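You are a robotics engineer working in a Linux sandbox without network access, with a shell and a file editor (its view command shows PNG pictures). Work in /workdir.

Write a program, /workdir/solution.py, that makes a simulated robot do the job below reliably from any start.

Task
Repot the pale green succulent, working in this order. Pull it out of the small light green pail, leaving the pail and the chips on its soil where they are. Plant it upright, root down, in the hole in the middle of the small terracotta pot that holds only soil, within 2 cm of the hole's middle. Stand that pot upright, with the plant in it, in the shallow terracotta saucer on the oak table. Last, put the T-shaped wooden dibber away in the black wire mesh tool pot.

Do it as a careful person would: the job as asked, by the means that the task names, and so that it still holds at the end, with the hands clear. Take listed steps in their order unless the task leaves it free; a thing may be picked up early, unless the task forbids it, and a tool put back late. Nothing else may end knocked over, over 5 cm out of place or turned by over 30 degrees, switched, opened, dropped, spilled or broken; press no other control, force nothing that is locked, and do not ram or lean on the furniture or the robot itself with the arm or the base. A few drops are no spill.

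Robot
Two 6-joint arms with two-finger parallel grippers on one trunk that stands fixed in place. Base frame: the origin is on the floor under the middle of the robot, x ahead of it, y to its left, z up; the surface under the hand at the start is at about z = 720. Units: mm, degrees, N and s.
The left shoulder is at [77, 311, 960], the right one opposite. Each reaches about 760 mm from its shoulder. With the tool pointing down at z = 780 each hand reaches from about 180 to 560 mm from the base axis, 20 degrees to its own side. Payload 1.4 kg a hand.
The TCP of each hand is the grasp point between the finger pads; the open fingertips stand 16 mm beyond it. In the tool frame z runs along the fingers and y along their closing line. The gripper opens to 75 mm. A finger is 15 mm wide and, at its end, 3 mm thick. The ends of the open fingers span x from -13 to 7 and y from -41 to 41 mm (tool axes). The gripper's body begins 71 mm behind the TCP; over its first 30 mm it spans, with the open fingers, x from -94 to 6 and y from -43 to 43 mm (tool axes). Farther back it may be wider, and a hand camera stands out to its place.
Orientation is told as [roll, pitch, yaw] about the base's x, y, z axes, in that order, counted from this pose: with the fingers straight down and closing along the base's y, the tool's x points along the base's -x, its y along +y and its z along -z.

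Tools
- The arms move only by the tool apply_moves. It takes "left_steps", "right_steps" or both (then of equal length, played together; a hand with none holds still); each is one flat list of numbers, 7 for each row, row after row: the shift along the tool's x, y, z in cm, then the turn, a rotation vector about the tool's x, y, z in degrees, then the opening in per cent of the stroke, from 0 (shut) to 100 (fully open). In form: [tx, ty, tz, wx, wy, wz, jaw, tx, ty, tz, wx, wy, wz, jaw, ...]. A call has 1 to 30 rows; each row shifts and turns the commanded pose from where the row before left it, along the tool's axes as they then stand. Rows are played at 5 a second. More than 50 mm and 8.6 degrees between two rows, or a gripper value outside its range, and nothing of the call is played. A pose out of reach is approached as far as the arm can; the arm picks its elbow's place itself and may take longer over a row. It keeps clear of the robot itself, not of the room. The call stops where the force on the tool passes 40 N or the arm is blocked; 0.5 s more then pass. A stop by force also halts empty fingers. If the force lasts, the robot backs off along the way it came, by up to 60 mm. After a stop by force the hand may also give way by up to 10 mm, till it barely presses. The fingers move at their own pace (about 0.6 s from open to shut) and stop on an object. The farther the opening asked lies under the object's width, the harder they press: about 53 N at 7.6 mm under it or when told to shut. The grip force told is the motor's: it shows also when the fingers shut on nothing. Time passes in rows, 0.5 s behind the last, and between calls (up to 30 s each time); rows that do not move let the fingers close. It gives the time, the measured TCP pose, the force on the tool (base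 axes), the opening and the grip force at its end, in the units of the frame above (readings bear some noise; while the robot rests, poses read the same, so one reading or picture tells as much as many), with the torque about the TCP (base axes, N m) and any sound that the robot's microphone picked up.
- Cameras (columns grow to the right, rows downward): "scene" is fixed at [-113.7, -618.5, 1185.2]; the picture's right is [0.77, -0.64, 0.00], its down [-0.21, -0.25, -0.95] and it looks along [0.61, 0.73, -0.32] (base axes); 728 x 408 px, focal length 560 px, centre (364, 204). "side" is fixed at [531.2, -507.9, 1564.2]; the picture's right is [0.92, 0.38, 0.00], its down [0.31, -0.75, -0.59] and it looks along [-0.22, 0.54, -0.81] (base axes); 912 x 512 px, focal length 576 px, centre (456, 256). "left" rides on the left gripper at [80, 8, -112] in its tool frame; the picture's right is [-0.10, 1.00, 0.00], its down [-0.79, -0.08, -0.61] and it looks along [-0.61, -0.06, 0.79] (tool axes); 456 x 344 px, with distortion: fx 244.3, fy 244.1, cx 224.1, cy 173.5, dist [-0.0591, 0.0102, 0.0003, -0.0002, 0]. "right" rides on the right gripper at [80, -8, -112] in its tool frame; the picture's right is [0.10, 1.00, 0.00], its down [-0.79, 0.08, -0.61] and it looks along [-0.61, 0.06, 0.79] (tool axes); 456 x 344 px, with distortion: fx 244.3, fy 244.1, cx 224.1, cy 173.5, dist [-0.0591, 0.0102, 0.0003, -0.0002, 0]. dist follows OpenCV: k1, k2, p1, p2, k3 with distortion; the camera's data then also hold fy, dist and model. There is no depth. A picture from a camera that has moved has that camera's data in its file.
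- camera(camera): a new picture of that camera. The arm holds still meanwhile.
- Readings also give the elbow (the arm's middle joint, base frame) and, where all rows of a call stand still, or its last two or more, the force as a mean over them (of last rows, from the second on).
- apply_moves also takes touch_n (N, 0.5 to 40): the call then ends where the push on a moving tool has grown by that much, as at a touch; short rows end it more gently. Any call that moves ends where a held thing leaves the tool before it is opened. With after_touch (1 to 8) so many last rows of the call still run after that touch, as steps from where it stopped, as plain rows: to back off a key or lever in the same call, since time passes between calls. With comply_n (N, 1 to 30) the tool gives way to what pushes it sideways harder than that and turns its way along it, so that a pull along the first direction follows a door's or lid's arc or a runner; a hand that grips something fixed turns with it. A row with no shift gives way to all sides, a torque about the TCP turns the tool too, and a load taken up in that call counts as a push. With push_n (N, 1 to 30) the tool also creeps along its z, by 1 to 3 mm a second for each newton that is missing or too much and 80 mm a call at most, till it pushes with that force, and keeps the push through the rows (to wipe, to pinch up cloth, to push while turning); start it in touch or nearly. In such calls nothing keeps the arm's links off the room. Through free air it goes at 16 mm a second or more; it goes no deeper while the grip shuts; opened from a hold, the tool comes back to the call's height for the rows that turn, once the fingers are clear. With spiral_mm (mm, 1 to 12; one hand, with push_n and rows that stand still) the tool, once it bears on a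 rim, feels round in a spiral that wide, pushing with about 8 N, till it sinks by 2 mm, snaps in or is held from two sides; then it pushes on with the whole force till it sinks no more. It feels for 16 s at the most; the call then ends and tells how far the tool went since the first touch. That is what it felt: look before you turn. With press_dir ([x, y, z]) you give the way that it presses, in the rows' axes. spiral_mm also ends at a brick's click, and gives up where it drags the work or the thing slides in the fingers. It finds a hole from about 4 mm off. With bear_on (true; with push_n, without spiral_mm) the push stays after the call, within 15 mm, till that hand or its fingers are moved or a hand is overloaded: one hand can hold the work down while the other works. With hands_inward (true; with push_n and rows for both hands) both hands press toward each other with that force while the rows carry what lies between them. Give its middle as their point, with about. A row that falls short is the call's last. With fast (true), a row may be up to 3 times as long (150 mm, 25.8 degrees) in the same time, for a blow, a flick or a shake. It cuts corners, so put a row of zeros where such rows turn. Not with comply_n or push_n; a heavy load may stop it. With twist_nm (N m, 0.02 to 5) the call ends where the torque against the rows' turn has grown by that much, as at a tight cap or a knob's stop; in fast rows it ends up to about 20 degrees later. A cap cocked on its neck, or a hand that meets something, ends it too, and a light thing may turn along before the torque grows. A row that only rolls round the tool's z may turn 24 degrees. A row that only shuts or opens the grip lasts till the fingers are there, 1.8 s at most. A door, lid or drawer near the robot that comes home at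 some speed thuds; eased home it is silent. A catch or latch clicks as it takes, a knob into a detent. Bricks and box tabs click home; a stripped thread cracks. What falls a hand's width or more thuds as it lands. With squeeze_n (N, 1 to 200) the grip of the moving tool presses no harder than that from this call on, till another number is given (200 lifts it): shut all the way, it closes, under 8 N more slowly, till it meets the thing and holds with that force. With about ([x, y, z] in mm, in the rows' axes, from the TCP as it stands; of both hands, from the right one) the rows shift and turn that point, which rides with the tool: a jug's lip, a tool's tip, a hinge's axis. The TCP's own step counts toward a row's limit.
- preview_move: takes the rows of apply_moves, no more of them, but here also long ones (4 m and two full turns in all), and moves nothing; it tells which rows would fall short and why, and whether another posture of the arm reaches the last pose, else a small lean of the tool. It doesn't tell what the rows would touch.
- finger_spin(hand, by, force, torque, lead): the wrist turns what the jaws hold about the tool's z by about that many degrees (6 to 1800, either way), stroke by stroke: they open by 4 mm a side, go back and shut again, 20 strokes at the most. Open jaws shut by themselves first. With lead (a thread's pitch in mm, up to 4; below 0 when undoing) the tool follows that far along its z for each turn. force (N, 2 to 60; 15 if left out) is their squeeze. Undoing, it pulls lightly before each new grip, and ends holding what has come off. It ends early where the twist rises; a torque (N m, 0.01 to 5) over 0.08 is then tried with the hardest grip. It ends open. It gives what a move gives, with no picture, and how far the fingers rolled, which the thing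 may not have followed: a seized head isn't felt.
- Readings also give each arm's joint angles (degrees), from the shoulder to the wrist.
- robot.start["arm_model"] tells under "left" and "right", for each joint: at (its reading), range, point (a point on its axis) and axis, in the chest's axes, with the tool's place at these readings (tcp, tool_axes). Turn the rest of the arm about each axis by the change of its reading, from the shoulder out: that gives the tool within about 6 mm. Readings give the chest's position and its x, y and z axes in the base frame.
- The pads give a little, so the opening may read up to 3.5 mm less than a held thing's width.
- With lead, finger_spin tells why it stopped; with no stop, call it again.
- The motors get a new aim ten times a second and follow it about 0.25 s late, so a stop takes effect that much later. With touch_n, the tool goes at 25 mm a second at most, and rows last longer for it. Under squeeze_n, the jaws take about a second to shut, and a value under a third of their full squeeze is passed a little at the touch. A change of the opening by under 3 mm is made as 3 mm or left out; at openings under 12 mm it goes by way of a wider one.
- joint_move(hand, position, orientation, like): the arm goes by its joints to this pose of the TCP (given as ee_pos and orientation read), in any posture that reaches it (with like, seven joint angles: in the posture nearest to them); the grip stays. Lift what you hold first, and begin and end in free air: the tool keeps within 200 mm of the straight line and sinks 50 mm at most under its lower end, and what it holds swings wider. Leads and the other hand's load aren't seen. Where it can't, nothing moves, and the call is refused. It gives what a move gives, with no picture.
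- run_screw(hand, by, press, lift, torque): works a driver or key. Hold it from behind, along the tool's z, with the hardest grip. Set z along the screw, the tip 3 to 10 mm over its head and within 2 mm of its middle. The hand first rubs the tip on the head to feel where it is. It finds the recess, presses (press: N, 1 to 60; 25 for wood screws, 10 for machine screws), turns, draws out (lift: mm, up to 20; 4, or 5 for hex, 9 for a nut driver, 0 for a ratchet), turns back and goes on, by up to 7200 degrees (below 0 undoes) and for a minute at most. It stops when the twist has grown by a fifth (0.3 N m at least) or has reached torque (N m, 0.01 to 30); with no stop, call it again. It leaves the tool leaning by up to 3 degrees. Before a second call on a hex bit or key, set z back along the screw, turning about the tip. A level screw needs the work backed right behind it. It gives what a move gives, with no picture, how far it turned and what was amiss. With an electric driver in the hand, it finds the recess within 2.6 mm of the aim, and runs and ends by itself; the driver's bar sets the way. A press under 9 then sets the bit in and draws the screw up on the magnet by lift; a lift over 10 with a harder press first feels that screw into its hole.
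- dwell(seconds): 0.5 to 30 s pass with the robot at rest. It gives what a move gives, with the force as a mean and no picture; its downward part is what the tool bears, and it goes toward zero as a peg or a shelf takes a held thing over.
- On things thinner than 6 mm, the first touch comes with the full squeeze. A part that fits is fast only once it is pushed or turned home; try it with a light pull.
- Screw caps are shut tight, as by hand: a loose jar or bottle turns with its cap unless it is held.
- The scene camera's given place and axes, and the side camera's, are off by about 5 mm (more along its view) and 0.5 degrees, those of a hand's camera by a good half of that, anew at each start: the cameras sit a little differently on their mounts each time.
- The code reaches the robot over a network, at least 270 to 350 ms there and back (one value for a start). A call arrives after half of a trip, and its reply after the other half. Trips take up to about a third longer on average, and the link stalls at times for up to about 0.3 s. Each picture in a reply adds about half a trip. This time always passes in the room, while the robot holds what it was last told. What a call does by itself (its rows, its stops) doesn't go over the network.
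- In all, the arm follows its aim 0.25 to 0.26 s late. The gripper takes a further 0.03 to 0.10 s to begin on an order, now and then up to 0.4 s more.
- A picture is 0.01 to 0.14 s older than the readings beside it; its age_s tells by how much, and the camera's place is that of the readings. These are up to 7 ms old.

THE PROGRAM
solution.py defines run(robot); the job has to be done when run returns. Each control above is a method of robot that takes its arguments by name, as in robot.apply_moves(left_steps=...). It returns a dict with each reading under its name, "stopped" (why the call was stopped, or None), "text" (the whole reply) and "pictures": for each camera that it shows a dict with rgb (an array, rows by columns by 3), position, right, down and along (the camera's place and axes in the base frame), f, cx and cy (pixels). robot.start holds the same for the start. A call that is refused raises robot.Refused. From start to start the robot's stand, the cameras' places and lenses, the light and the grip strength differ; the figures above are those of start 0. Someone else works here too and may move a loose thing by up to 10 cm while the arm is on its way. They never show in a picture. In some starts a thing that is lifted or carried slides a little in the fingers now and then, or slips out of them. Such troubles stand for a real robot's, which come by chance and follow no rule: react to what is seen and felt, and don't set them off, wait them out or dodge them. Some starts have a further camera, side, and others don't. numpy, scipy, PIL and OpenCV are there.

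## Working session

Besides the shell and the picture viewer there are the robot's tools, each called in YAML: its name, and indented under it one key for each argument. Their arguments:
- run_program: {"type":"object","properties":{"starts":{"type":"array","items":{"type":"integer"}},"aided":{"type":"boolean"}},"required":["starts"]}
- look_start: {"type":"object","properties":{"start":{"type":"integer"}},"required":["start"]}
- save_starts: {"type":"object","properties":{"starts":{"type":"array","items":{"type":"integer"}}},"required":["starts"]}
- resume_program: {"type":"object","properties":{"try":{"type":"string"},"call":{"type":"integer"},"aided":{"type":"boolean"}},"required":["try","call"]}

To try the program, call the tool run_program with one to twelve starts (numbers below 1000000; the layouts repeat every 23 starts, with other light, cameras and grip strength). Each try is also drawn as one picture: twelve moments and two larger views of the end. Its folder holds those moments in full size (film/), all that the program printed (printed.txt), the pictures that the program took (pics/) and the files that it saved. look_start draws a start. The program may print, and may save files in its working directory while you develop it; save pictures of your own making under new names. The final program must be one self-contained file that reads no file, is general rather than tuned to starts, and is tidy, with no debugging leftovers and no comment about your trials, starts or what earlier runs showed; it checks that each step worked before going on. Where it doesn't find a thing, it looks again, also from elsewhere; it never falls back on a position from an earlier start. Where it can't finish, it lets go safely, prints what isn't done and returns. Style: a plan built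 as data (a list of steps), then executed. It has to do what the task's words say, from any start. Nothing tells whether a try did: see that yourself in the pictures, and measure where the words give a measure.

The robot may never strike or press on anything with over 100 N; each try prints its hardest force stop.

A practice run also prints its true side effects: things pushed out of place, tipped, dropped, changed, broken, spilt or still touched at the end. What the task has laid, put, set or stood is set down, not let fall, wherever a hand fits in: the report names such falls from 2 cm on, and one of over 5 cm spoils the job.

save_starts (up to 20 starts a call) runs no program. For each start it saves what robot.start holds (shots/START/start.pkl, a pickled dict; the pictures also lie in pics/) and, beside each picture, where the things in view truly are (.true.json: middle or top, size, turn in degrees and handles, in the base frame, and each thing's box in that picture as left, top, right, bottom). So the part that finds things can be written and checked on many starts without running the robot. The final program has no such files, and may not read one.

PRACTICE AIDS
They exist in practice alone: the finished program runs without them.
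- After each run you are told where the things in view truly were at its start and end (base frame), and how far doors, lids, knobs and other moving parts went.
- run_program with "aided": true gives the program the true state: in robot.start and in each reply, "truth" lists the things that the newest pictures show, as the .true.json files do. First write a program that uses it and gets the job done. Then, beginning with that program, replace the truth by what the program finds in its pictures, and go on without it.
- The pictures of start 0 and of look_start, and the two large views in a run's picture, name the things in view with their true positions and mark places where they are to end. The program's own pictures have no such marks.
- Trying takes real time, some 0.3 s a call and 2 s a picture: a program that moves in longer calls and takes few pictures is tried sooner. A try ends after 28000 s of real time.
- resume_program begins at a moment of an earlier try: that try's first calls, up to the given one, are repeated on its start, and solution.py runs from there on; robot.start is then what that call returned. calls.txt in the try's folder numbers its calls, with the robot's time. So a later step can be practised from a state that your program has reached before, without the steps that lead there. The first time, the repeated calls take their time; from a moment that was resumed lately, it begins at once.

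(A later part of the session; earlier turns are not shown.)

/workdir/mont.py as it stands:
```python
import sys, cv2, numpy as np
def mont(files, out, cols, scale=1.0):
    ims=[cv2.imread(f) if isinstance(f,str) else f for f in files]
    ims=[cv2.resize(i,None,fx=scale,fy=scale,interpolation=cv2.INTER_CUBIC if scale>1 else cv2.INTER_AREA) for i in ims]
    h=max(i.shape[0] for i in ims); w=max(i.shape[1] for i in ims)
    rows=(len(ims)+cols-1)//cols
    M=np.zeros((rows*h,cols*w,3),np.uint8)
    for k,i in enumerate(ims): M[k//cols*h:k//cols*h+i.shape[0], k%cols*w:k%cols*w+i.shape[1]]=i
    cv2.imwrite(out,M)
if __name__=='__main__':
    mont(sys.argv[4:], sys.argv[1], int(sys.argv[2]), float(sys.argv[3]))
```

View /workdir/tmp/m1.png

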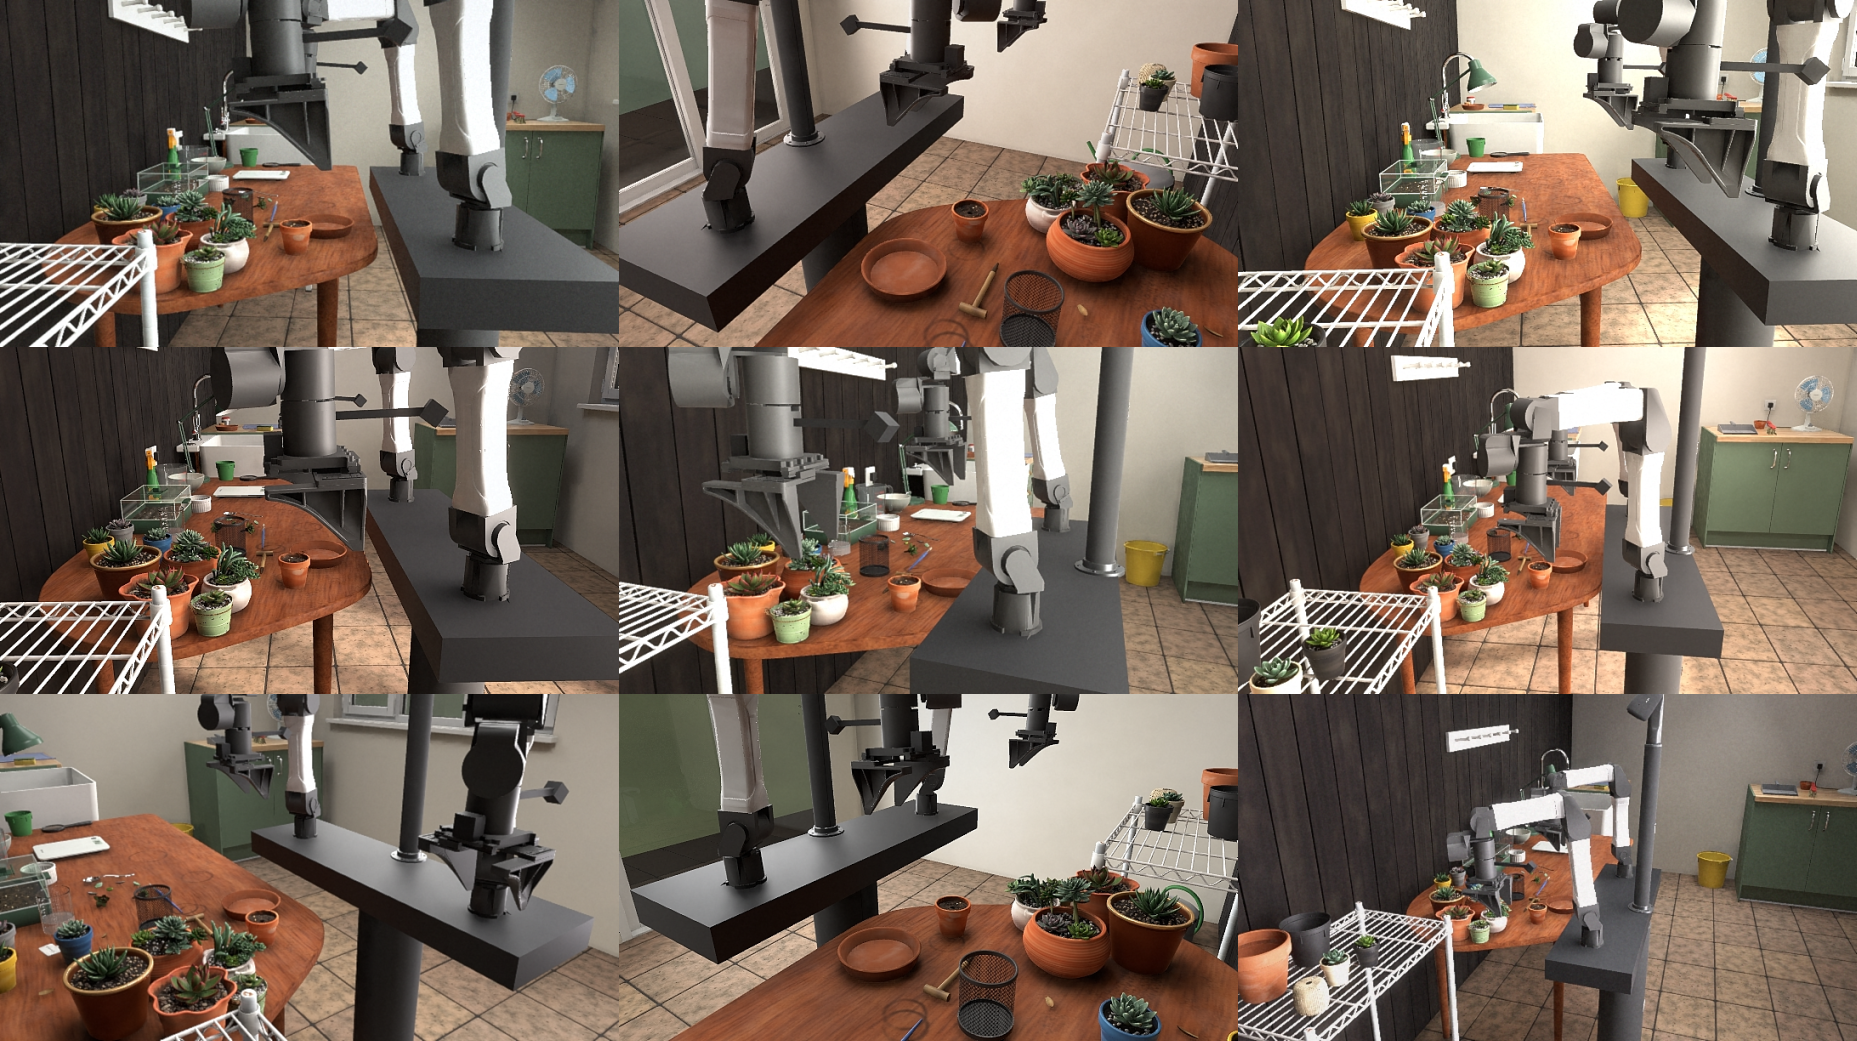

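View /workdir/tmp/m2.png

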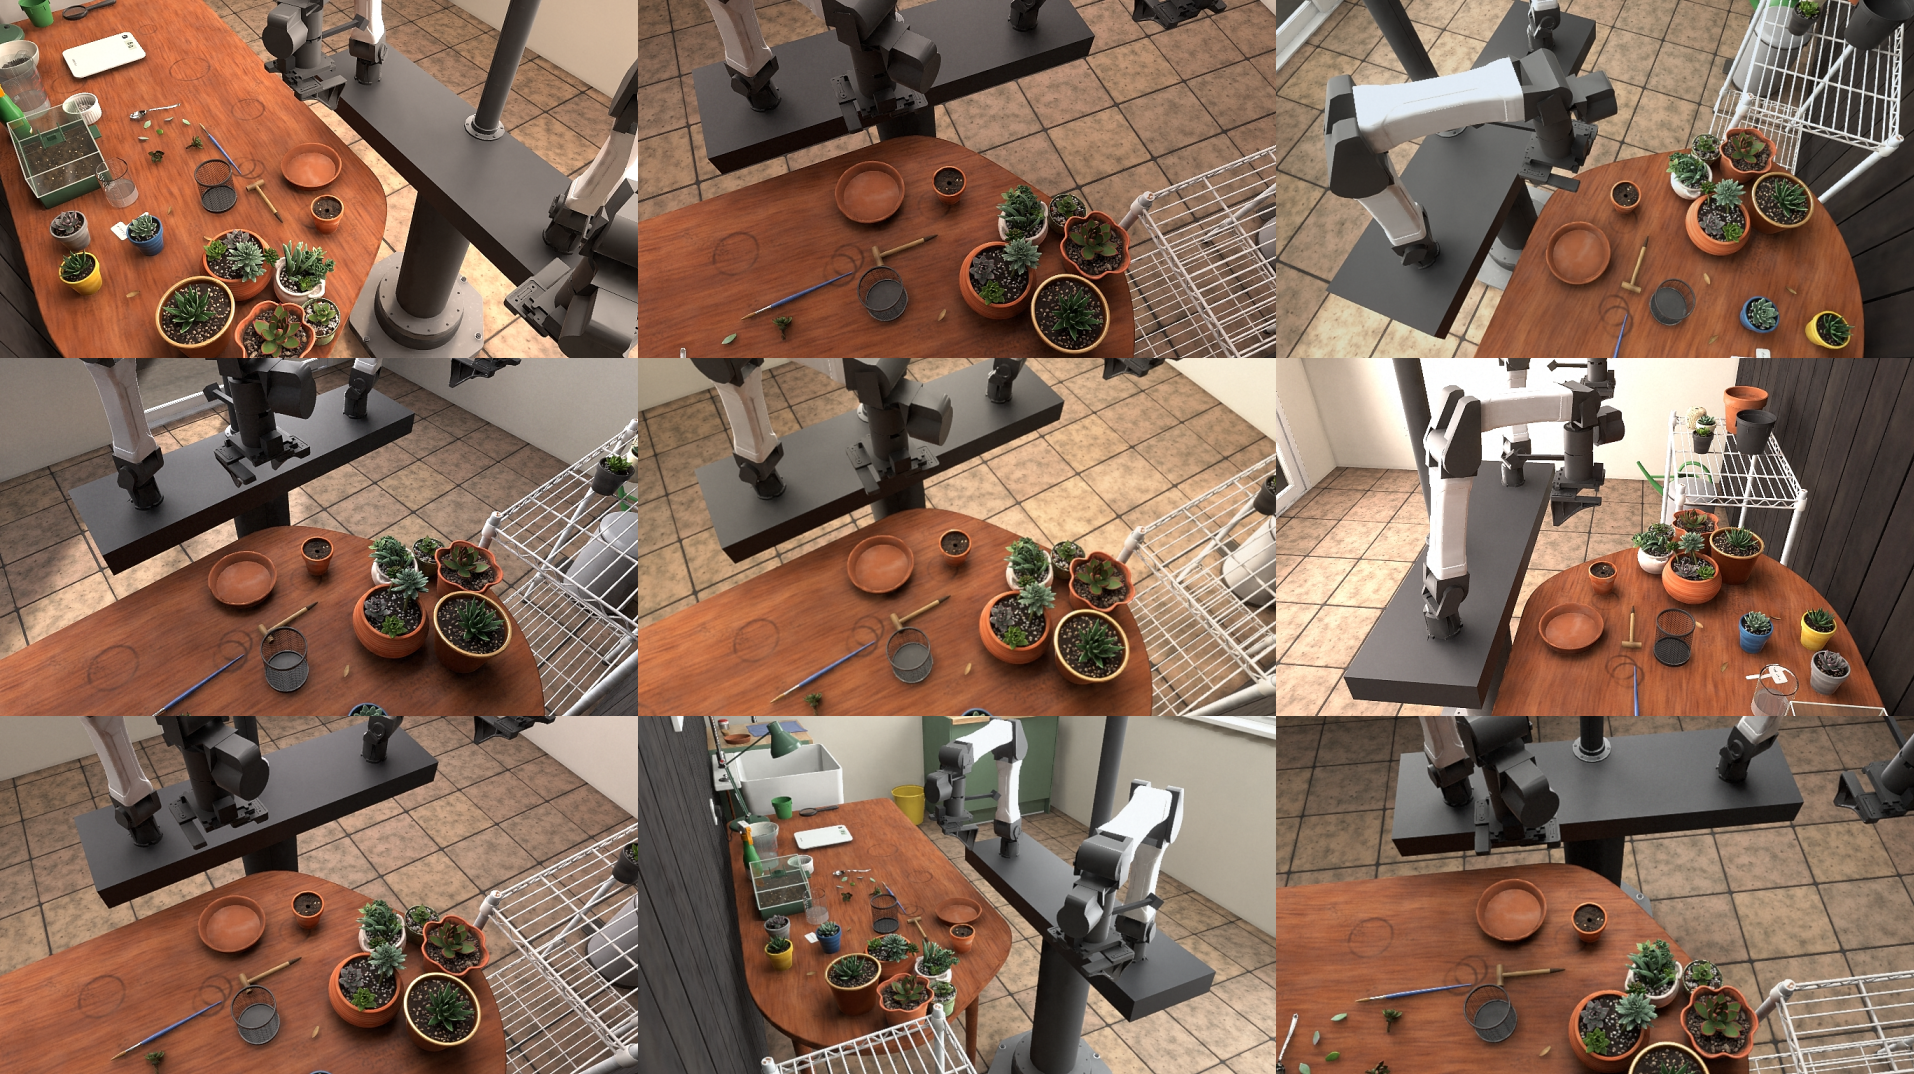

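View /workdir/tmp/m3.png

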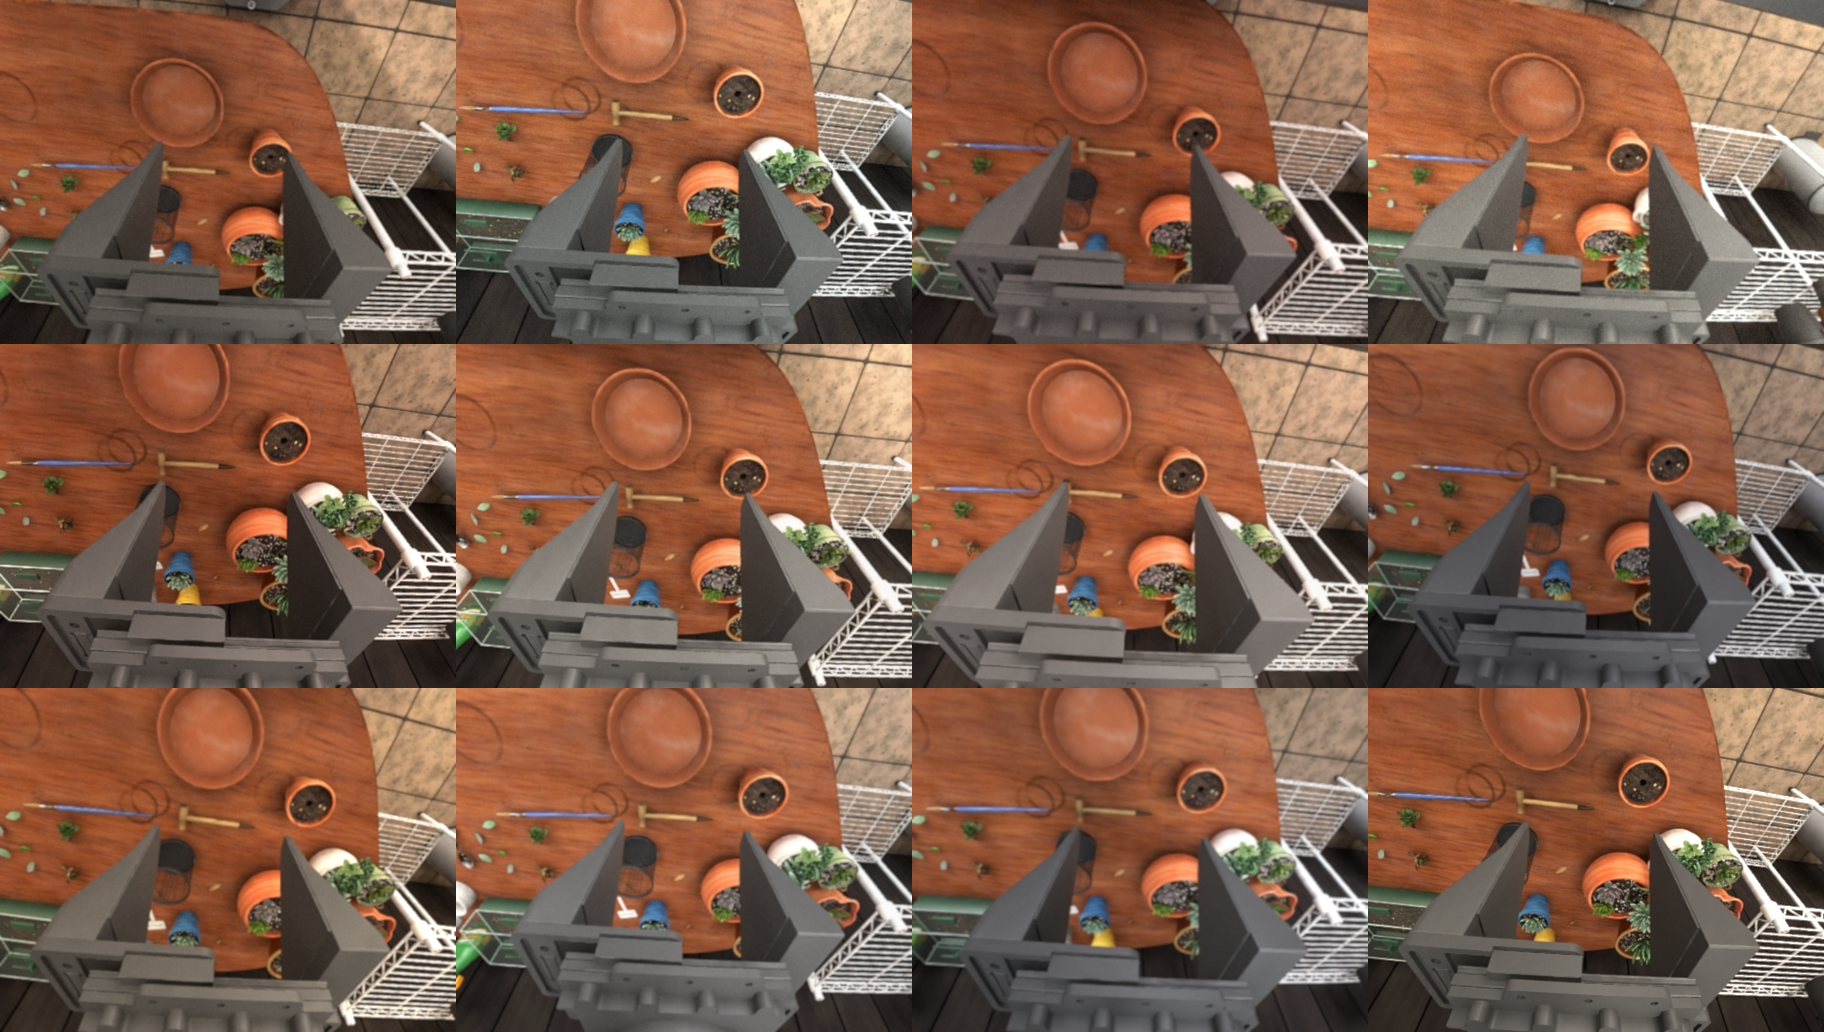

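```bash
cd /workdir
cat > lib0.py <<'E'
import numpy as np, pickle
from scipy.spatial.transform import Rotation as Rot
R0=np.diag([-1.,1.,-1.])
def rpy(r,p,y): return Rot.from_euler('xyz',[r,p,y],degrees=True).as_matrix()@R0
def to_rpy(R): return Rot.from_matrix(R@R0).as_euler('xyz',degrees=True)
def rv(v): return Rot.from_rotvec(v,degrees=True).as_matrix()
def lg(R): return Rot.from_matrix(R).as_rotvec(degrees=True)
class Kin:
    def __init__(s,m,chest=(0,0,960.)):
        k=[0,1,3,4,5,6]
        s.at=np.array(m['at'])[k]; s.rng=np.array(m['range'])[k]; s.pt=np.array(m['point'])[k]+chest; s.ax=np.array(m['axis'])[k]
        s.ax/=np.linalg.norm(s.ax,axis=1)[:,None]
        s.tcp=np.array(m['tcp'])+chest; s.R=Rot.from_matrix(np.array(m['tool_axes']).T).as_matrix()
    def fk(s,q,jac=False):
        R=np.eye(3); t=np.zeros(3); A=[];P=[]
        for a,p,d in zip(s.ax,s.pt,q-s.at):
            A.append(R@a); P.append(R@p+t)
            Q=rv(a*d); t=t+R@(p-Q@p); R=R@Q
        p=R@s.tcp+t; Rt=R@s.R
        if jac:
            A=np.array(A);P=np.array(P)
            return p,Rt,np.vstack([np.cross(A,p-P).T*np.pi/180,A.T]),P
        return p,Rt
    def ik(s,p,R,q=None):
        q=s.at.copy() if q is None else q.copy()
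        for i in range(60):
            a,B,J,_=s.fk(q,True)
            e=np.r_[p-a,3*lg(R@B.T)]; J[3:]*=3
            if np.abs(e).max()<.05: break
            d=np.linalg.solve(J.T@J+.05*np.eye(6),J.T@e); d*=min(1,20/np.abs(d).max())
            q=np.clip(q+d,s.rng[:,0],s.rng[:,1])
        return q,np.abs(e).max()
E
cat > reach.py <<'E'
from lib0 import *
d=pickle.load(open('shots/0/start.pkl','rb'))
K={h:Kin(d['arm_model'][h]) for h in ('left','right')}
np.set_printoptions(precision=0,suppress=True,linewidth=200)
for h,p in [('left',(547,200,785)),('left',(547,200,880)),('left',(400,0,785)),('right',(400,0,785)),('right',(340,-160,785)),('right',(480,-127,730)),('right',(570,-200,850))]:
    print(h,p)
    for pitch in (0,-10,-20,-35):
        o=[]
        for yaw in (-120,-90,-60,-30,0,30,60,90,120):
            az=np.degrees(np.arctan2(p[1]-(300 if h=='left' else -300),p[0]-60))
            R=rv([0,0,az])@rv([0,pitch,0])@rv([0,0,yaw-az])@R0
            q,e=K[h].ik(np.array(p,float),R)
            o.append('%4d:%s'%(yaw,'ok%3d'%q[2] if e<.5 else '--%3d'%e))
        print('  ',pitch,' '.join(o))
E
python3 reach.py
```

```text
left (547, 200, 785)
   0 -120:ok 62  -90:ok 48  -60:ok 29  -30:--  3    0:--  3   30:ok 21   60:ok 45   90:ok 60  120:-- 28
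   -10 -120:ok 81  -90:ok 72  -60:ok 62  -30:ok 55    0:ok 55   30:ok 60   60:ok 69   90:ok 79  120:-- 27
   -20 -120:ok 96  -90:ok 88  -60:ok 81  -30:ok 77    0:ok 76   30:ok 80   60:ok 87   90:ok 95  120:-- 26
   -35 -120:ok114  -90:ok108  -60:ok103  -30:ok100    0:ok 99   30:ok102   60:ok107   90:ok112  120:-- 23
left (547, 200, 880)
   0 -120:ok 49  -90:--  1  -60:--  8  -30:-- 15    0:-- 18   30:-- 10   60:-- 17   90:ok 45  120:-- 28
   -10 -120:ok 72  -90:ok 60  -60:ok 48  -30:ok 38    0:ok 37   30:ok 45   60:ok 58   90:ok 69  120:-- 27
   -20 -120:ok 88  -90:ok 80  -60:ok 71  -30:ok 66    0:ok 65   30:ok 70   60:ok 78   90:ok 87  120:-- 26
   -35 -120:ok109  -90:ok102  -60:ok 96  -30:ok 92    0:ok 92   30:ok 95   60:ok100   90:ok107  120:-- 23
left (400, 0, 785)
   0 -120:ok 72  -90:ok 63  -60:ok 57  -30:ok 56    0:ok 61   30:ok 70   60:ok 80   90:-- 26  120:--120
   -10 -120:ok 89  -90:ok 82  -60:ok 77  -30:ok 76    0:ok 80   30:ok 87   60:ok 95   90:-- 25  120:--118
   -20 -120:ok103  -90:ok 97  -60:ok 93  -30:ok 93    0:ok 96   30:ok101   60:ok108   90:-- 24  120:--112
   -35 -120:ok120  -90:ok116  -60:ok113  -30:ok113    0:ok115   30:ok119   60:ok124   90:-- 21  120:-- 98
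right (400, 0, 785)
   0 -120:--120  -90:-- 26  -60:ok 80  -30:ok 70    0:ok 61   30:ok 56   60:ok 57   90:ok 63  120:ok 72
   -10 -120:--118  -90:-- 25  -60:ok 95  -30:ok 87    0:ok 80   30:ok 76   60:ok 77   90:ok 82  120:ok 89
   -20 -120:--112  -90:-- 24  -60:ok108  -30:ok101    0:ok 96   30:ok 93   60:ok 93   90:ok 97  120:ok103
   -35 -120:-- 98  -90:-- 21  -60:ok124  -30:ok119    0:ok115   30:ok113   60:ok113   90:ok116  120:ok120
right (340, -160, 785)
   0 -120:-- 68  -90:ok127  -60:ok121  -30:ok115    0:ok111   30:ok110   60:ok112   90:ok116  120:ok122
   -10 -120:-- 65  -90:ok137  -60:ok132  -30:ok126    0:ok123   30:ok122   60:ok123   90:ok127  120:ok133
   -20 -120:-- 61  -90:ok148  -60:ok142  -30:ok137    0:ok134   30:ok133   60:ok134   90:ok138  120:ok143
   -35 -120:-- 53  -90:ok161  -60:ok156  -30:ok152    0:ok149   30:ok148   60:ok150   90:ok153  120:ok157
right (480, -127, 730)
   0 -120:-- 61  -90:ok 85  -60:ok 75  -30:ok 66    0:ok 59   30:ok 58   60:ok 62   90:ok 71  120:ok 80
   -10 -120:-- 59  -90:ok 99  -60:ok 92  -30:ok 84    0:ok 79   30:ok 78   60:ok 81   90:ok 88  120:ok 95
   -20 -120:-- 56  -90:ok111  -60:ok105  -30:ok 99    0:ok 95   30:ok 94   60:ok 97   90:ok102  120:ok108
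   -35 -120:-- 49  -90:ok125  -60:ok121  -30:ok117    0:ok114   30:ok113   60:ok115   90:ok119  120:ok123
right (570, -200, 850)
   0 -120:-- 27  -90:ok 31  -60:-- 20  -30:-- 14    0:-- 18   30:-- 21   60:-- 14   90:--  8  120:ok 38
   -10 -120:-- 26  -90:ok 63  -60:ok 49  -30:ok 33    0:--  0   30:ok 13   60:ok 37   90:ok 53  120:ok 66
   -20 -120:-- 25  -90:ok 82  -60:ok 72  -30:ok 64    0:ok 59   30:ok 59   60:ok 66   90:ok 75  120:ok 84
   -35 -120:-- 22  -90:ok103  -60:ok 96  -30:ok 90    0:ok 87   30:ok 88   60:ok 92   90:ok 98  120:ok105
```

```bash
cd /workdir; python3 -c "
import cv2
a=cv2.imread('shots/5/pics/000_scene.png')[60:400,60:460]
b=cv2.imread('shots/4/pics/000_scene.png')[60:400,60:460]
cv2.imwrite('tmp/m1.png',cv2.resize(cv2.hconcat([a,b]),None,fx=2.3,fy=2.3,interpolation=cv2.INTER_CUBIC))"
```

```text
(no output)
```

View /workdir/tmp/m1.png

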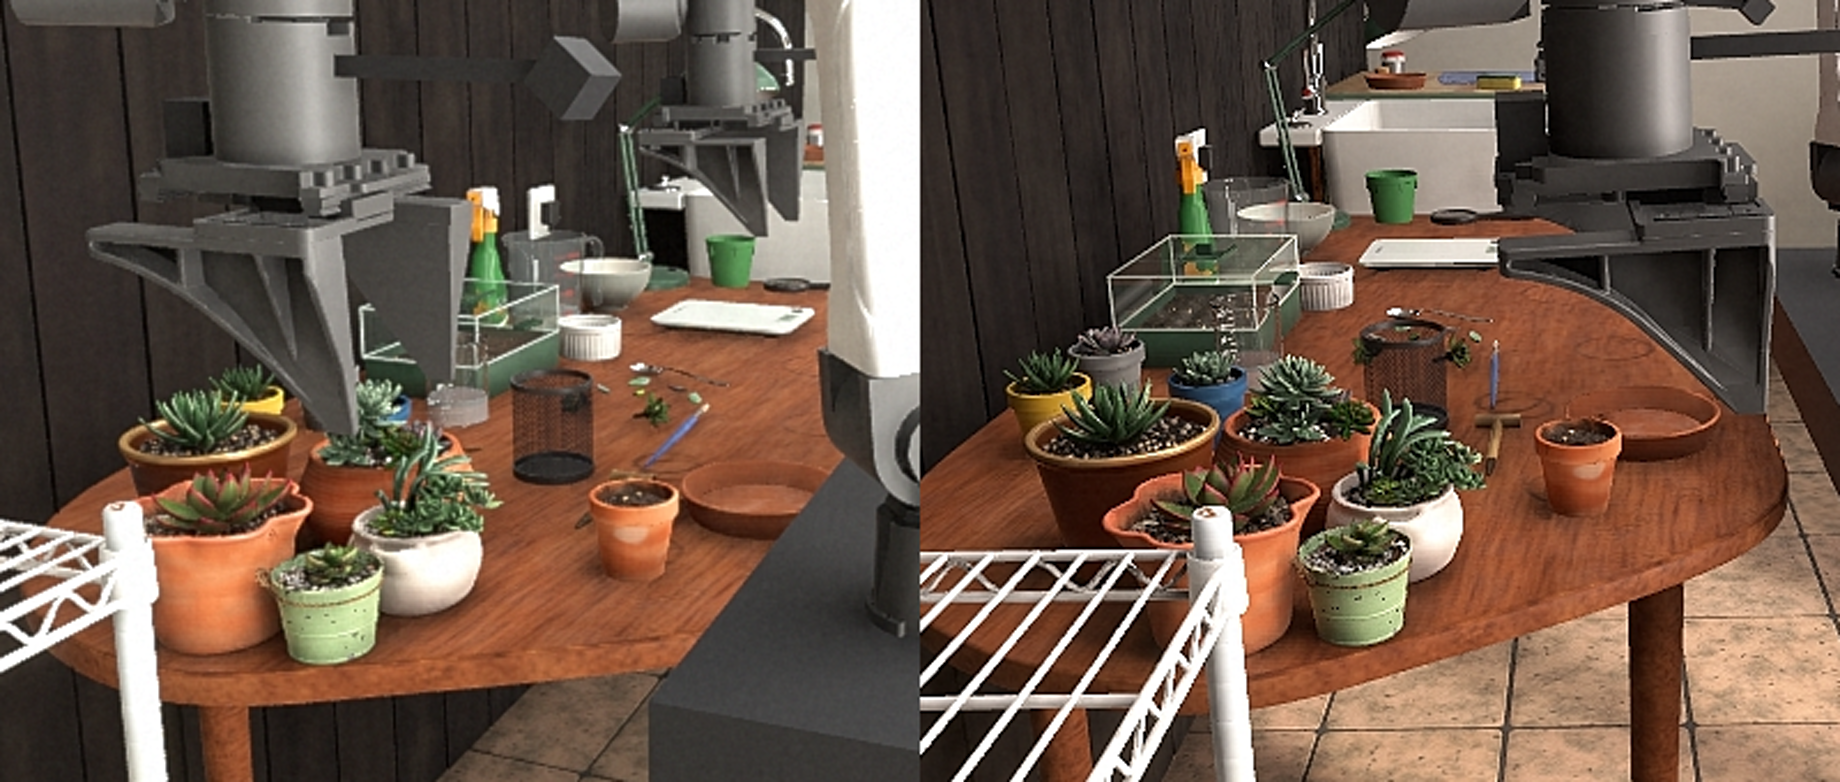

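```bash
cd /workdir; cat > lib1.py <<'E'
np.set_printoptions(precision=1,suppress=True,linewidth=200)
class Arm:
    def __init__(s,robot,h):
        s.r=robot; s.h=h; s.last=robot.start; s.kin=Kin(robot.start['arm_model'][h]) if 'arm_model' in robot.start else None
        s.cp,s.cR=s.pose(); s.jaw=100; s.log=[]
    def pose(s):
        return np.array(s.last[s.h+'_ee_pos']),rpy(*s.last[s.h+'_orientation'])
    def rows(s,p,R,step=30,ang=7,jaw=None,n=1):
        if jaw is not None: s.jaw=jaw
        w=lg(s.cR.T@R); n=int(max(n,np.ceil(np.linalg.norm(p-s.cp)/step),np.ceil(np.linalg.norm(w)/ang)))
        out=[]; d=(p-s.cp)/n
        for i in range(n):
            out+=list(s.cR.T@d/10)+list(w/n)+[s.jaw]; s.cR=s.cR@rv(w/n)
        s.cp=np.array(p,float)
        return [float(x) for x in out]
    def go(s,p,R,tag='',step=30,ang=7,jaw=None,n=1,hold=0,**kw):
        rows=s.rows(np.array(p,float),R,step,ang,jaw,n)+[0,0,0,0,0,0,s.jaw]*hold
        for i in range(0,len(rows),210):
            s.last=s.r.apply_moves(**{s.h+'_steps':rows[i:i+210]},**kw)
            if s.last['stopped']: break
        s.rep(tag); return s.last
    def rep(s,tag):
        a,B=s.pose(); L=s.last
        print(tag,s.h,'t',L['clock'],'cmd',s.cp,'err',a-s.cp,lg(B@s.cR.T),'F',L[s.h+'_contact_force'],'w',L[s.h+'_gripper_width'],L[s.h+'_finger_force'],L['stopped'],list(L.get('pictures',{})))
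    def snap(s,tag,cam=None):
        r=s.r.camera(camera=cam or s.h); s.log.append((tag,r)); return r
def lookR(az,pitch,roll=0): return rv([0,0,az])@rv([0,pitch,0])@rv([0,0,roll])@R0
E
cat > body.py <<'E'
def run(robot):
    T={t['name']:t for t in robot.start['truth']}
    print(robot.start.keys())
    L=Arm(robot,'left'); R=Arm(robot,'right')
    pail=np.array(T['green pail']['centre']); pot=np.array(T['small terracotta pot']['centre'])
    for i in range(2): L.go(L.cp,L.cR,'zero')
    print(L.last['text'])
    L.go([330,300,1010],R0,'a'); L.snap('a'); L.go(L.cp,L.cR,'zero'); L.go(L.cp,L.cR,'zero')
    L.go([pail[0]-100,pail[1],950],R0,'b'); L.snap('b')
    L.go([pail[0]-60,pail[1],880],R0,'c'); L.snap('c')
    L.go([pail[0]-60,pail[1],830],lookR(0,-10),'d'); L.snap('d')
    L.go([pail[0]-10,pail[1],850],lookR(0,-10),'e'); L.snap('e')
    L.go([pail[0]-10,pail[1],850],lookR(0,-10),'e0',jaw=0,hold=3); L.snap('e0')
    L.go([pail[0]-10,pail[1],850],lookR(0,-10),'e50',jaw=50,hold=3); L.snap('e50')
    L.go([pail[0]-60,pail[1]+30,900],R0,'f',jaw=100); 
    L.go([300,400,1000],R0,'f')
    R.go([pot[0]-50,pot[1],900],R0,'g'); R.snap('g')
    R.go([pot[0]-30,pot[1],830],R0,'h'); R.snap('h')
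    R.go([pot[0]-30,pot[1]-130,860],R0,'i'); R.snap('i')
    R.go([pot[0]+40,pot[1]-130,790],R0,'j'); R.snap('j')
    R.go([pot[0]+40,pot[1]-130,900],R0,'k');
    R.go([pot[0]+90,pot[1]-200,880],R0,'l'); R.snap('l')
    print(R.last['truth'])
    pickle.dump(L.log+R.log,open('log.pkl','wb'))
E
cat lib0.py lib1.py body.py > solution.py
```

```text
(no output)
```

run_program:
  starts: [2]
  aided: true

```text
start 2: the program ran to its end; ended at 37 s after 31 calls; force stops 0; side effects: none; picture: runs/003_start2/film.png
truly, at the start (base frame, mm): green pail middle [500.0, 200.0, 752.0], turned -90.0 degrees; pale green succulent middle [497.0, 199.0, 773.0], turned -90.0 degrees; planting hole in the small terracotta pot top [350.0, 0.0, 749.0], turned -90.0 degrees; small terracotta pot middle [350.0, 0.0, 753.0], turned -90.0 degrees; plant saucer middle [290.0, -160.0, 734.0], turned -90.0 degrees; wooden dibber middle [430.0, -127.0, 726.0], turned -90.0 degrees; wire mesh tool pot middle [520.0, -200.0, 769.0], turned -90.0 degrees; white planted pot middle [477.0, 108.0, 784.0], turned -90.0 degrees; round terracotta planter middle [574.0, 17.0, 795.0], turned -90.0 degrees; coir tuft middle [515.0, 224.0, 771.0], turned 173.0 degrees; lime succulent middle [639.0, 617.0, 893.0], turned -90.0 degrees; dry leaf middle [589.0, -110.0, 722.0], turned -54.0 degrees; leaf brush middle [445.0, -360.0, 725.0], turned -87.0 degrees; black glazed pot middle [640.0, 620.0, 866.0], turned -90.0 degrees; pebble middle [584.0, 249.0, 800.0], turned -168.0 degrees
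truly, at the end (base frame, mm): green pail middle [500.0, 200.0, 752.0], turned -90.0 degrees; pale green succulent middle [497.0, 199.0, 773.0], turned -90.0 degrees; planting hole in the small terracotta pot top [350.0, 0.0, 749.0], turned -90.0 degrees; small terracotta pot middle [350.0, 0.0, 753.0], turned -90.0 degrees; plant saucer middle [290.0, -160.0, 734.0], turned -90.0 degrees; wooden dibber middle [430.0, -127.0, 726.0], turned -90.0 degrees; wire mesh tool pot middle [520.0, -200.0, 769.0], turned -90.0 degrees; leaf brush middle [445.0, -360.0, 725.0], turned -87.0 degrees; dry leaf middle [589.0, -110.0, 722.0], turned -54.0 degrees; dry leaf middle [631.0, -231.0, 722.0], turned 56.0 degrees; bare-root green succulent middle [496.0, -399.0, 727.0], turned -85.0 degrees; blue-grey succulent middle [701.0, -158.0, 781.0], turned -90.0 degrees; round terracotta planter middle [574.0, 17.0, 795.0], turned -90.0 degrees; blue glazed pot middle [700.0, -160.0, 753.0], turned -90.0 degrees; bare-root red-tipped succulent middle [591.0, -418.0, 729.0], turned 59.0 degrees; water beaker middle [705.0, -335.0, 767.0], turned 60.0 degrees
7  0.7 -0.1] F [-0.7, -0.2, -2.3] w 74.9 0.0 None []
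l right t 36.4 cmd [ 440. -200.  880.] err [ 0.9 -0.1  2.5] [-0.4 -0.6 -0.2] F [-3.5, -0.8, -0.7] w 74.9 0.0 None []
[{'name': 'green pail', 'centre': [500.0, 200.0, 752.0], 'size': [76.0, 76.0, 64.0], 'yaw': -90.0, 'tilt': 0, 'foot_top_z': [720.0, 784.0]}, {'name': 'pale green succulent', 'centre': [497.0, 199.0, 773.0], 'size': [50.0, 50.0, 49.0], 'yaw': -90.0, 'tilt': 0, 'foot_top_z': [748.0, 797.0]}, {'name': 'planting hole in the small terracotta pot', 'top': [350.0, 0.0, 749.0], 'size': [10.0, 10.0], 'yaw': -90.0}, {'name': 'small terracotta pot', 'centre': [350.0, 0.0, 753.0], 'size': [72.0, 72.0, 66.0], 'yaw': -90.0, 'tilt': 0, 'foot_top_z': [720.0, 786.0]}, {'name': 'plant saucer', 'centre': [290.0, -160.0, 734.0], 'size': [150.0, 150.0, 28.0], 'yaw': -90.0, 'tilt': 0, 'foot_top_z': [720.0, 748.0]}, {'name': 'wooden dibber', 'centre': [430.0, -127.0, 726.0], 'size': [139.0, 44.0, 14.0], 'yaw': -90.0, 'tilt': 1, 'foot_top_z': [717.0, 734.0]}, {'name': 'wire mesh tool pot', 'centre': [520.0, -200.0, 769.0], 'size': [80.0, 80.0, 98.0], 'yaw': -90.0, 'tilt': 0, 'foot_top_z': [720.0, 818.0]}, {'name': 'leaf brush', 'centre': [445.0, -360.0, 725.0], 'size': [225.0, 9.0, 10.0], 'yaw': -87.0, 'tilt': 0, 'foot_top_z': [720.0, 730.0]}, {'name': 'dry leaf', 'centre': [589.0, -110.0, 722.0], 'size': [28.0, 11.0, 5.0], 'yaw': -54.0, 'tilt': 26, 'foot_top_z': [716.0, 729.0]}, {'name': 'bare-root green succulent', 'centre': [496.0, -399.0, 727.0], 'size': [38.0, 40.0, 45.0], 'yaw': -85.0, 'tilt': 68, 'foot_top_z': [693.0, 761.0]}, {'name': 'blue-grey succulent', 'centre': [701.0, -158.0, 781.0], 'size': [57.0, 54.0, 51.0], 'yaw': -90.0, 'tilt': 0, 'foot_top_z': [755.0, 806.0]}, {'name': 'round terracotta planter', 'centre': [574.0, 17.0, 795.0], 'size': [157.0, 147.0, 150.0],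 'yaw': -90.0, 'tilt': 0, 'foot_top_z': [720.0, 870.0]}, {'name': 'blue glazed pot', 'centre': [700.0, -160.0, 753.0], 'size': [72.0, 72.0, 66.0], 'yaw': -90.0, 'tilt': 0, 'foot_top_z': [720.0, 786.0]}, {'name': 'bare-root red-tipped succulent', 'centre': [591.0, -418.0, 729.0], 'size': [34.0, 39.0, 44.0], 'yaw': 59.0, 'tilt': 68, 'foot_top_z': [703.0, 756.0]}, {'name': 'water beaker', 'centre': [705.0, -335.0, 767.0], 'size': [75.0, 71.0, 95.0], 'yaw': 60.0, 'tilt': 0, 'foot_top_z': [720.0, 815.0]}, {'name': 'plant label', 'centre': [715.0, -245.0, 721.0], 'size': [50.0, 84.0, 2.0], 'yaw': -75.0, 'tilt': 0, 'foot_top_z': [720.0, 722.0]}]
```

```bash
cd /workdir; ls runs/003_start2 runs/003_start2/pics | head -60; cut -c1-260 runs/003_start2/printed.txt | head -60; python3 mont.py tmp/m1.png 3 1.35 $(ls runs/003_start2/pics/*.png | grep -v 000_)
```

```text
runs/003_start2:
calls.txt
film
film.png
log.pkl
pics
printed.txt
solution.py

runs/003_start2/pics:
000_left.json
000_left.png
000_right.json
000_right.png
000_scene.json
000_scene.png
000_side.json
000_side.png
004_left.json
004_left.png
009_left.json
009_left.png
011_left.json
011_left.png
014_left.json
014_left.png
016_left.json
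016_left.png
019_left.json
019_left.png
021_left.json
021_left.png
026_right.json
026_right.png
028_right.json
028_right.png
031_right.json
031_right.png
033_right.json
033_right.png
037_right.json
037_right.png
dict_keys(['stopped', 'text', 'clock', 'left_ee_pos', 'left_orientation', 'left_contact_force', 'left_moment', 'left_gripper_width', 'left_finger_force', 'left_joint angles', 'left_elbow', 'right_ee_pos', 'right_orientation', 'right_contact_force', 'right_mome
zero left t 0.9 cmd [ 256.8  465.7 1006.9] err [-0.1  0.1  0. ] [0. 0. 0.] F [-0.3, -0.1, -0.2] w 74.9 0.1 None []
zero left t 2.0 cmd [ 256.8  465.7 1006.9] err [-0.1  0.1  0. ] [0. 0. 0.] F [0.2, 0.7, 0.6] w 74.9 0.2 None []
clock: 2.0
left_ee_pos: [256.7, 465.8, 1006.9]
left_orientation: [0.6, 0.2, 0.2]
left_contact_force: [0.2, 0.7, 0.6]
left_mean force: [-0.04, -0.11, -0.11]
left_moment: [0.01, 0.0, 0.02]
left_gripper_width: 74.9
left_finger_force: 0.2
left_joint angles: [-34.2, 4.4, 0.0, 93.9, 81.5, 90.6, -34.0]
left_elbow: [93.0, 322.8, 1223.1]
right_ee_pos: [258.6, -90.1, 1009.6]
right_orientation: [0.1, -0.5, 0.2]
right_contact_force: [0.1, -0.1, 0.1]
right_mean force: [-0.19, -0.24, -0.34]
right_moment: [-0.03, 0.02, -0.02]
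right_gripper_width: 74.9
right_finger_force: 0.0
right_joint angles: [41.0, 10.7, 0.0, 86.0, 82.9, 90.3, 40.9]
right_elbow: [112.0, -255.0, 1219.0]
left joints allow a turn about the tool's z of: [80.0, -160.0]
chest position: [0.0, -0.1, 960.0]
chest axes: [[1.0, 0.0, 0.0], [0.0, 1.0, 0.0], [0.0, 0.0, 1.0]]
a left t 4.3 cmd [ 330.  300. 1010.] err [-0.5 -0.2  0.2] [-0.  -0.3 -0.2] F [-5.5, 0.7, -2.3] w 74.9 0.1 None []
zero left t 6.0 cmd [ 330.  300. 1010.] err [-0.3 -0.2  0.2] [-0.  -0.3 -0.3] F [-3.0, 0.9, -2.5] w 74.9 0.0 None []
zero left t 7.0 cmd [ 330.  300. 1010.] err [-0.3 -0.2  0.3] [-0.  -0.3 -0.3] F [-3.5, 1.3, -2.9] w 74.9 0.0 None []
b left t 8.9 cmd [400. 200. 950.] err [-2.4  0.3  2.6] [-0.2  0.1 -0.2] F [-8.1, 2.9, -3.7] w 74.9 0.0 None []
c left t 10.9 cmd [440. 200. 880.] err [-3.6 -2.6  3.6] [-0.2  0.2  0.1] F [-8.4, 1.4, -1.4] w 74.9 0.1 None []
d left t 12.7 cmd [440. 200. 830.] err [ 0.1  0.1 -3.8] [-0.2  0.5 -0. ] F [6.3, -1.5, -0.9] w 74.9 0.1 None []
e left t 14.5 cmd [490. 200. 850.] err [-1.6 -1.8  2.3] [-0.3 -0.3  0. ] F [-5.7, 1.2, 0.0] w 74.9 0.0 None []
e0 left t 17.1 cmd [490. 200. 850.] err [-0.3 -1.3  2.7] [-0.1 -0.4  0.2] F [0.7, -0.9, 0.9] w 0.0 40.5 None []
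e50 left t 19.6 cmd [490. 200. 850.] err [-0.8 -1.1  2.6] [-0.1 -0.2  0.2] F [-1.1, -0.7, 1.2] w 38.1 0.1 None []
f left t 21.6 cmd [440. 230. 900.] err [-2.4 -0.4 -5.7] [ 0.5  0.9 -0. ] F [6.0, -2.8, -1.3] w 74.9 0.1 None []
f left t 24.3 cmd [ 300.  400. 1000.] err [ 0.3  1.4 -1.6] [0.5 0.4 0.1] F [2.1, 0.3, -0.2] w 74.9 0.1 None []
g right t 26.1 cmd [300.   0. 900.] err [-1.2 -3.3  1.9] [-0.2 -0.1  0.4] F [-4.7, -5.2, -0.7] w 74.9 0.1 None []
h right t 28.1 cmd [320.   0. 830.] err [1.4 1.7 5.6] [ 0.4 -0.7  0.1] F [-1.2, -0.4, 0.8] w 74.9 0.0 None []
i right t 30.6 cmd [ 320. -130.  860.] err [ 0.  -0.2 -2.3] [-0.6  0.4 -0.1] F [4.2, 2.9, -0.5] w 74.9 0.1 None []
j right t 32.8 cmd [ 390. -130.  790.] err [-2.   0.4  2.2] [-0.3 -0.2 -0.1] F [-8.0, -2.9, 0.8] w 74.9 0.1 None []
k right t 34.9 cmd [ 390. -130.  900.] err [-1.7 -1.3 -6.7] [-0.7  0.7 -0.1] F [-0.7, -0.2, -2.3] w 74.9 0.0 None []
l right t 36.4 cmd [ 440. -200.  880.] err [ 0.9 -0.1  2.5] [-0.4 -0.6 -0.2] F [-3.5, -0.8, -0.7] w 74.9 0.0 None []
[{'name': 'green pail', 'centre': [500.0, 200.0, 752.0], 'size': [76.0, 76.0, 64.0], 'yaw': -90.0, 'tilt': 0, 'foot_top_z': [720.0, 784.0]}, {'name': 'pale green succulent', 'centre': [497.0, 199.0, 773.0], 'size': [50.0, 50.0, 49.0], 'yaw': -90.0, 'tilt': 0, 
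```

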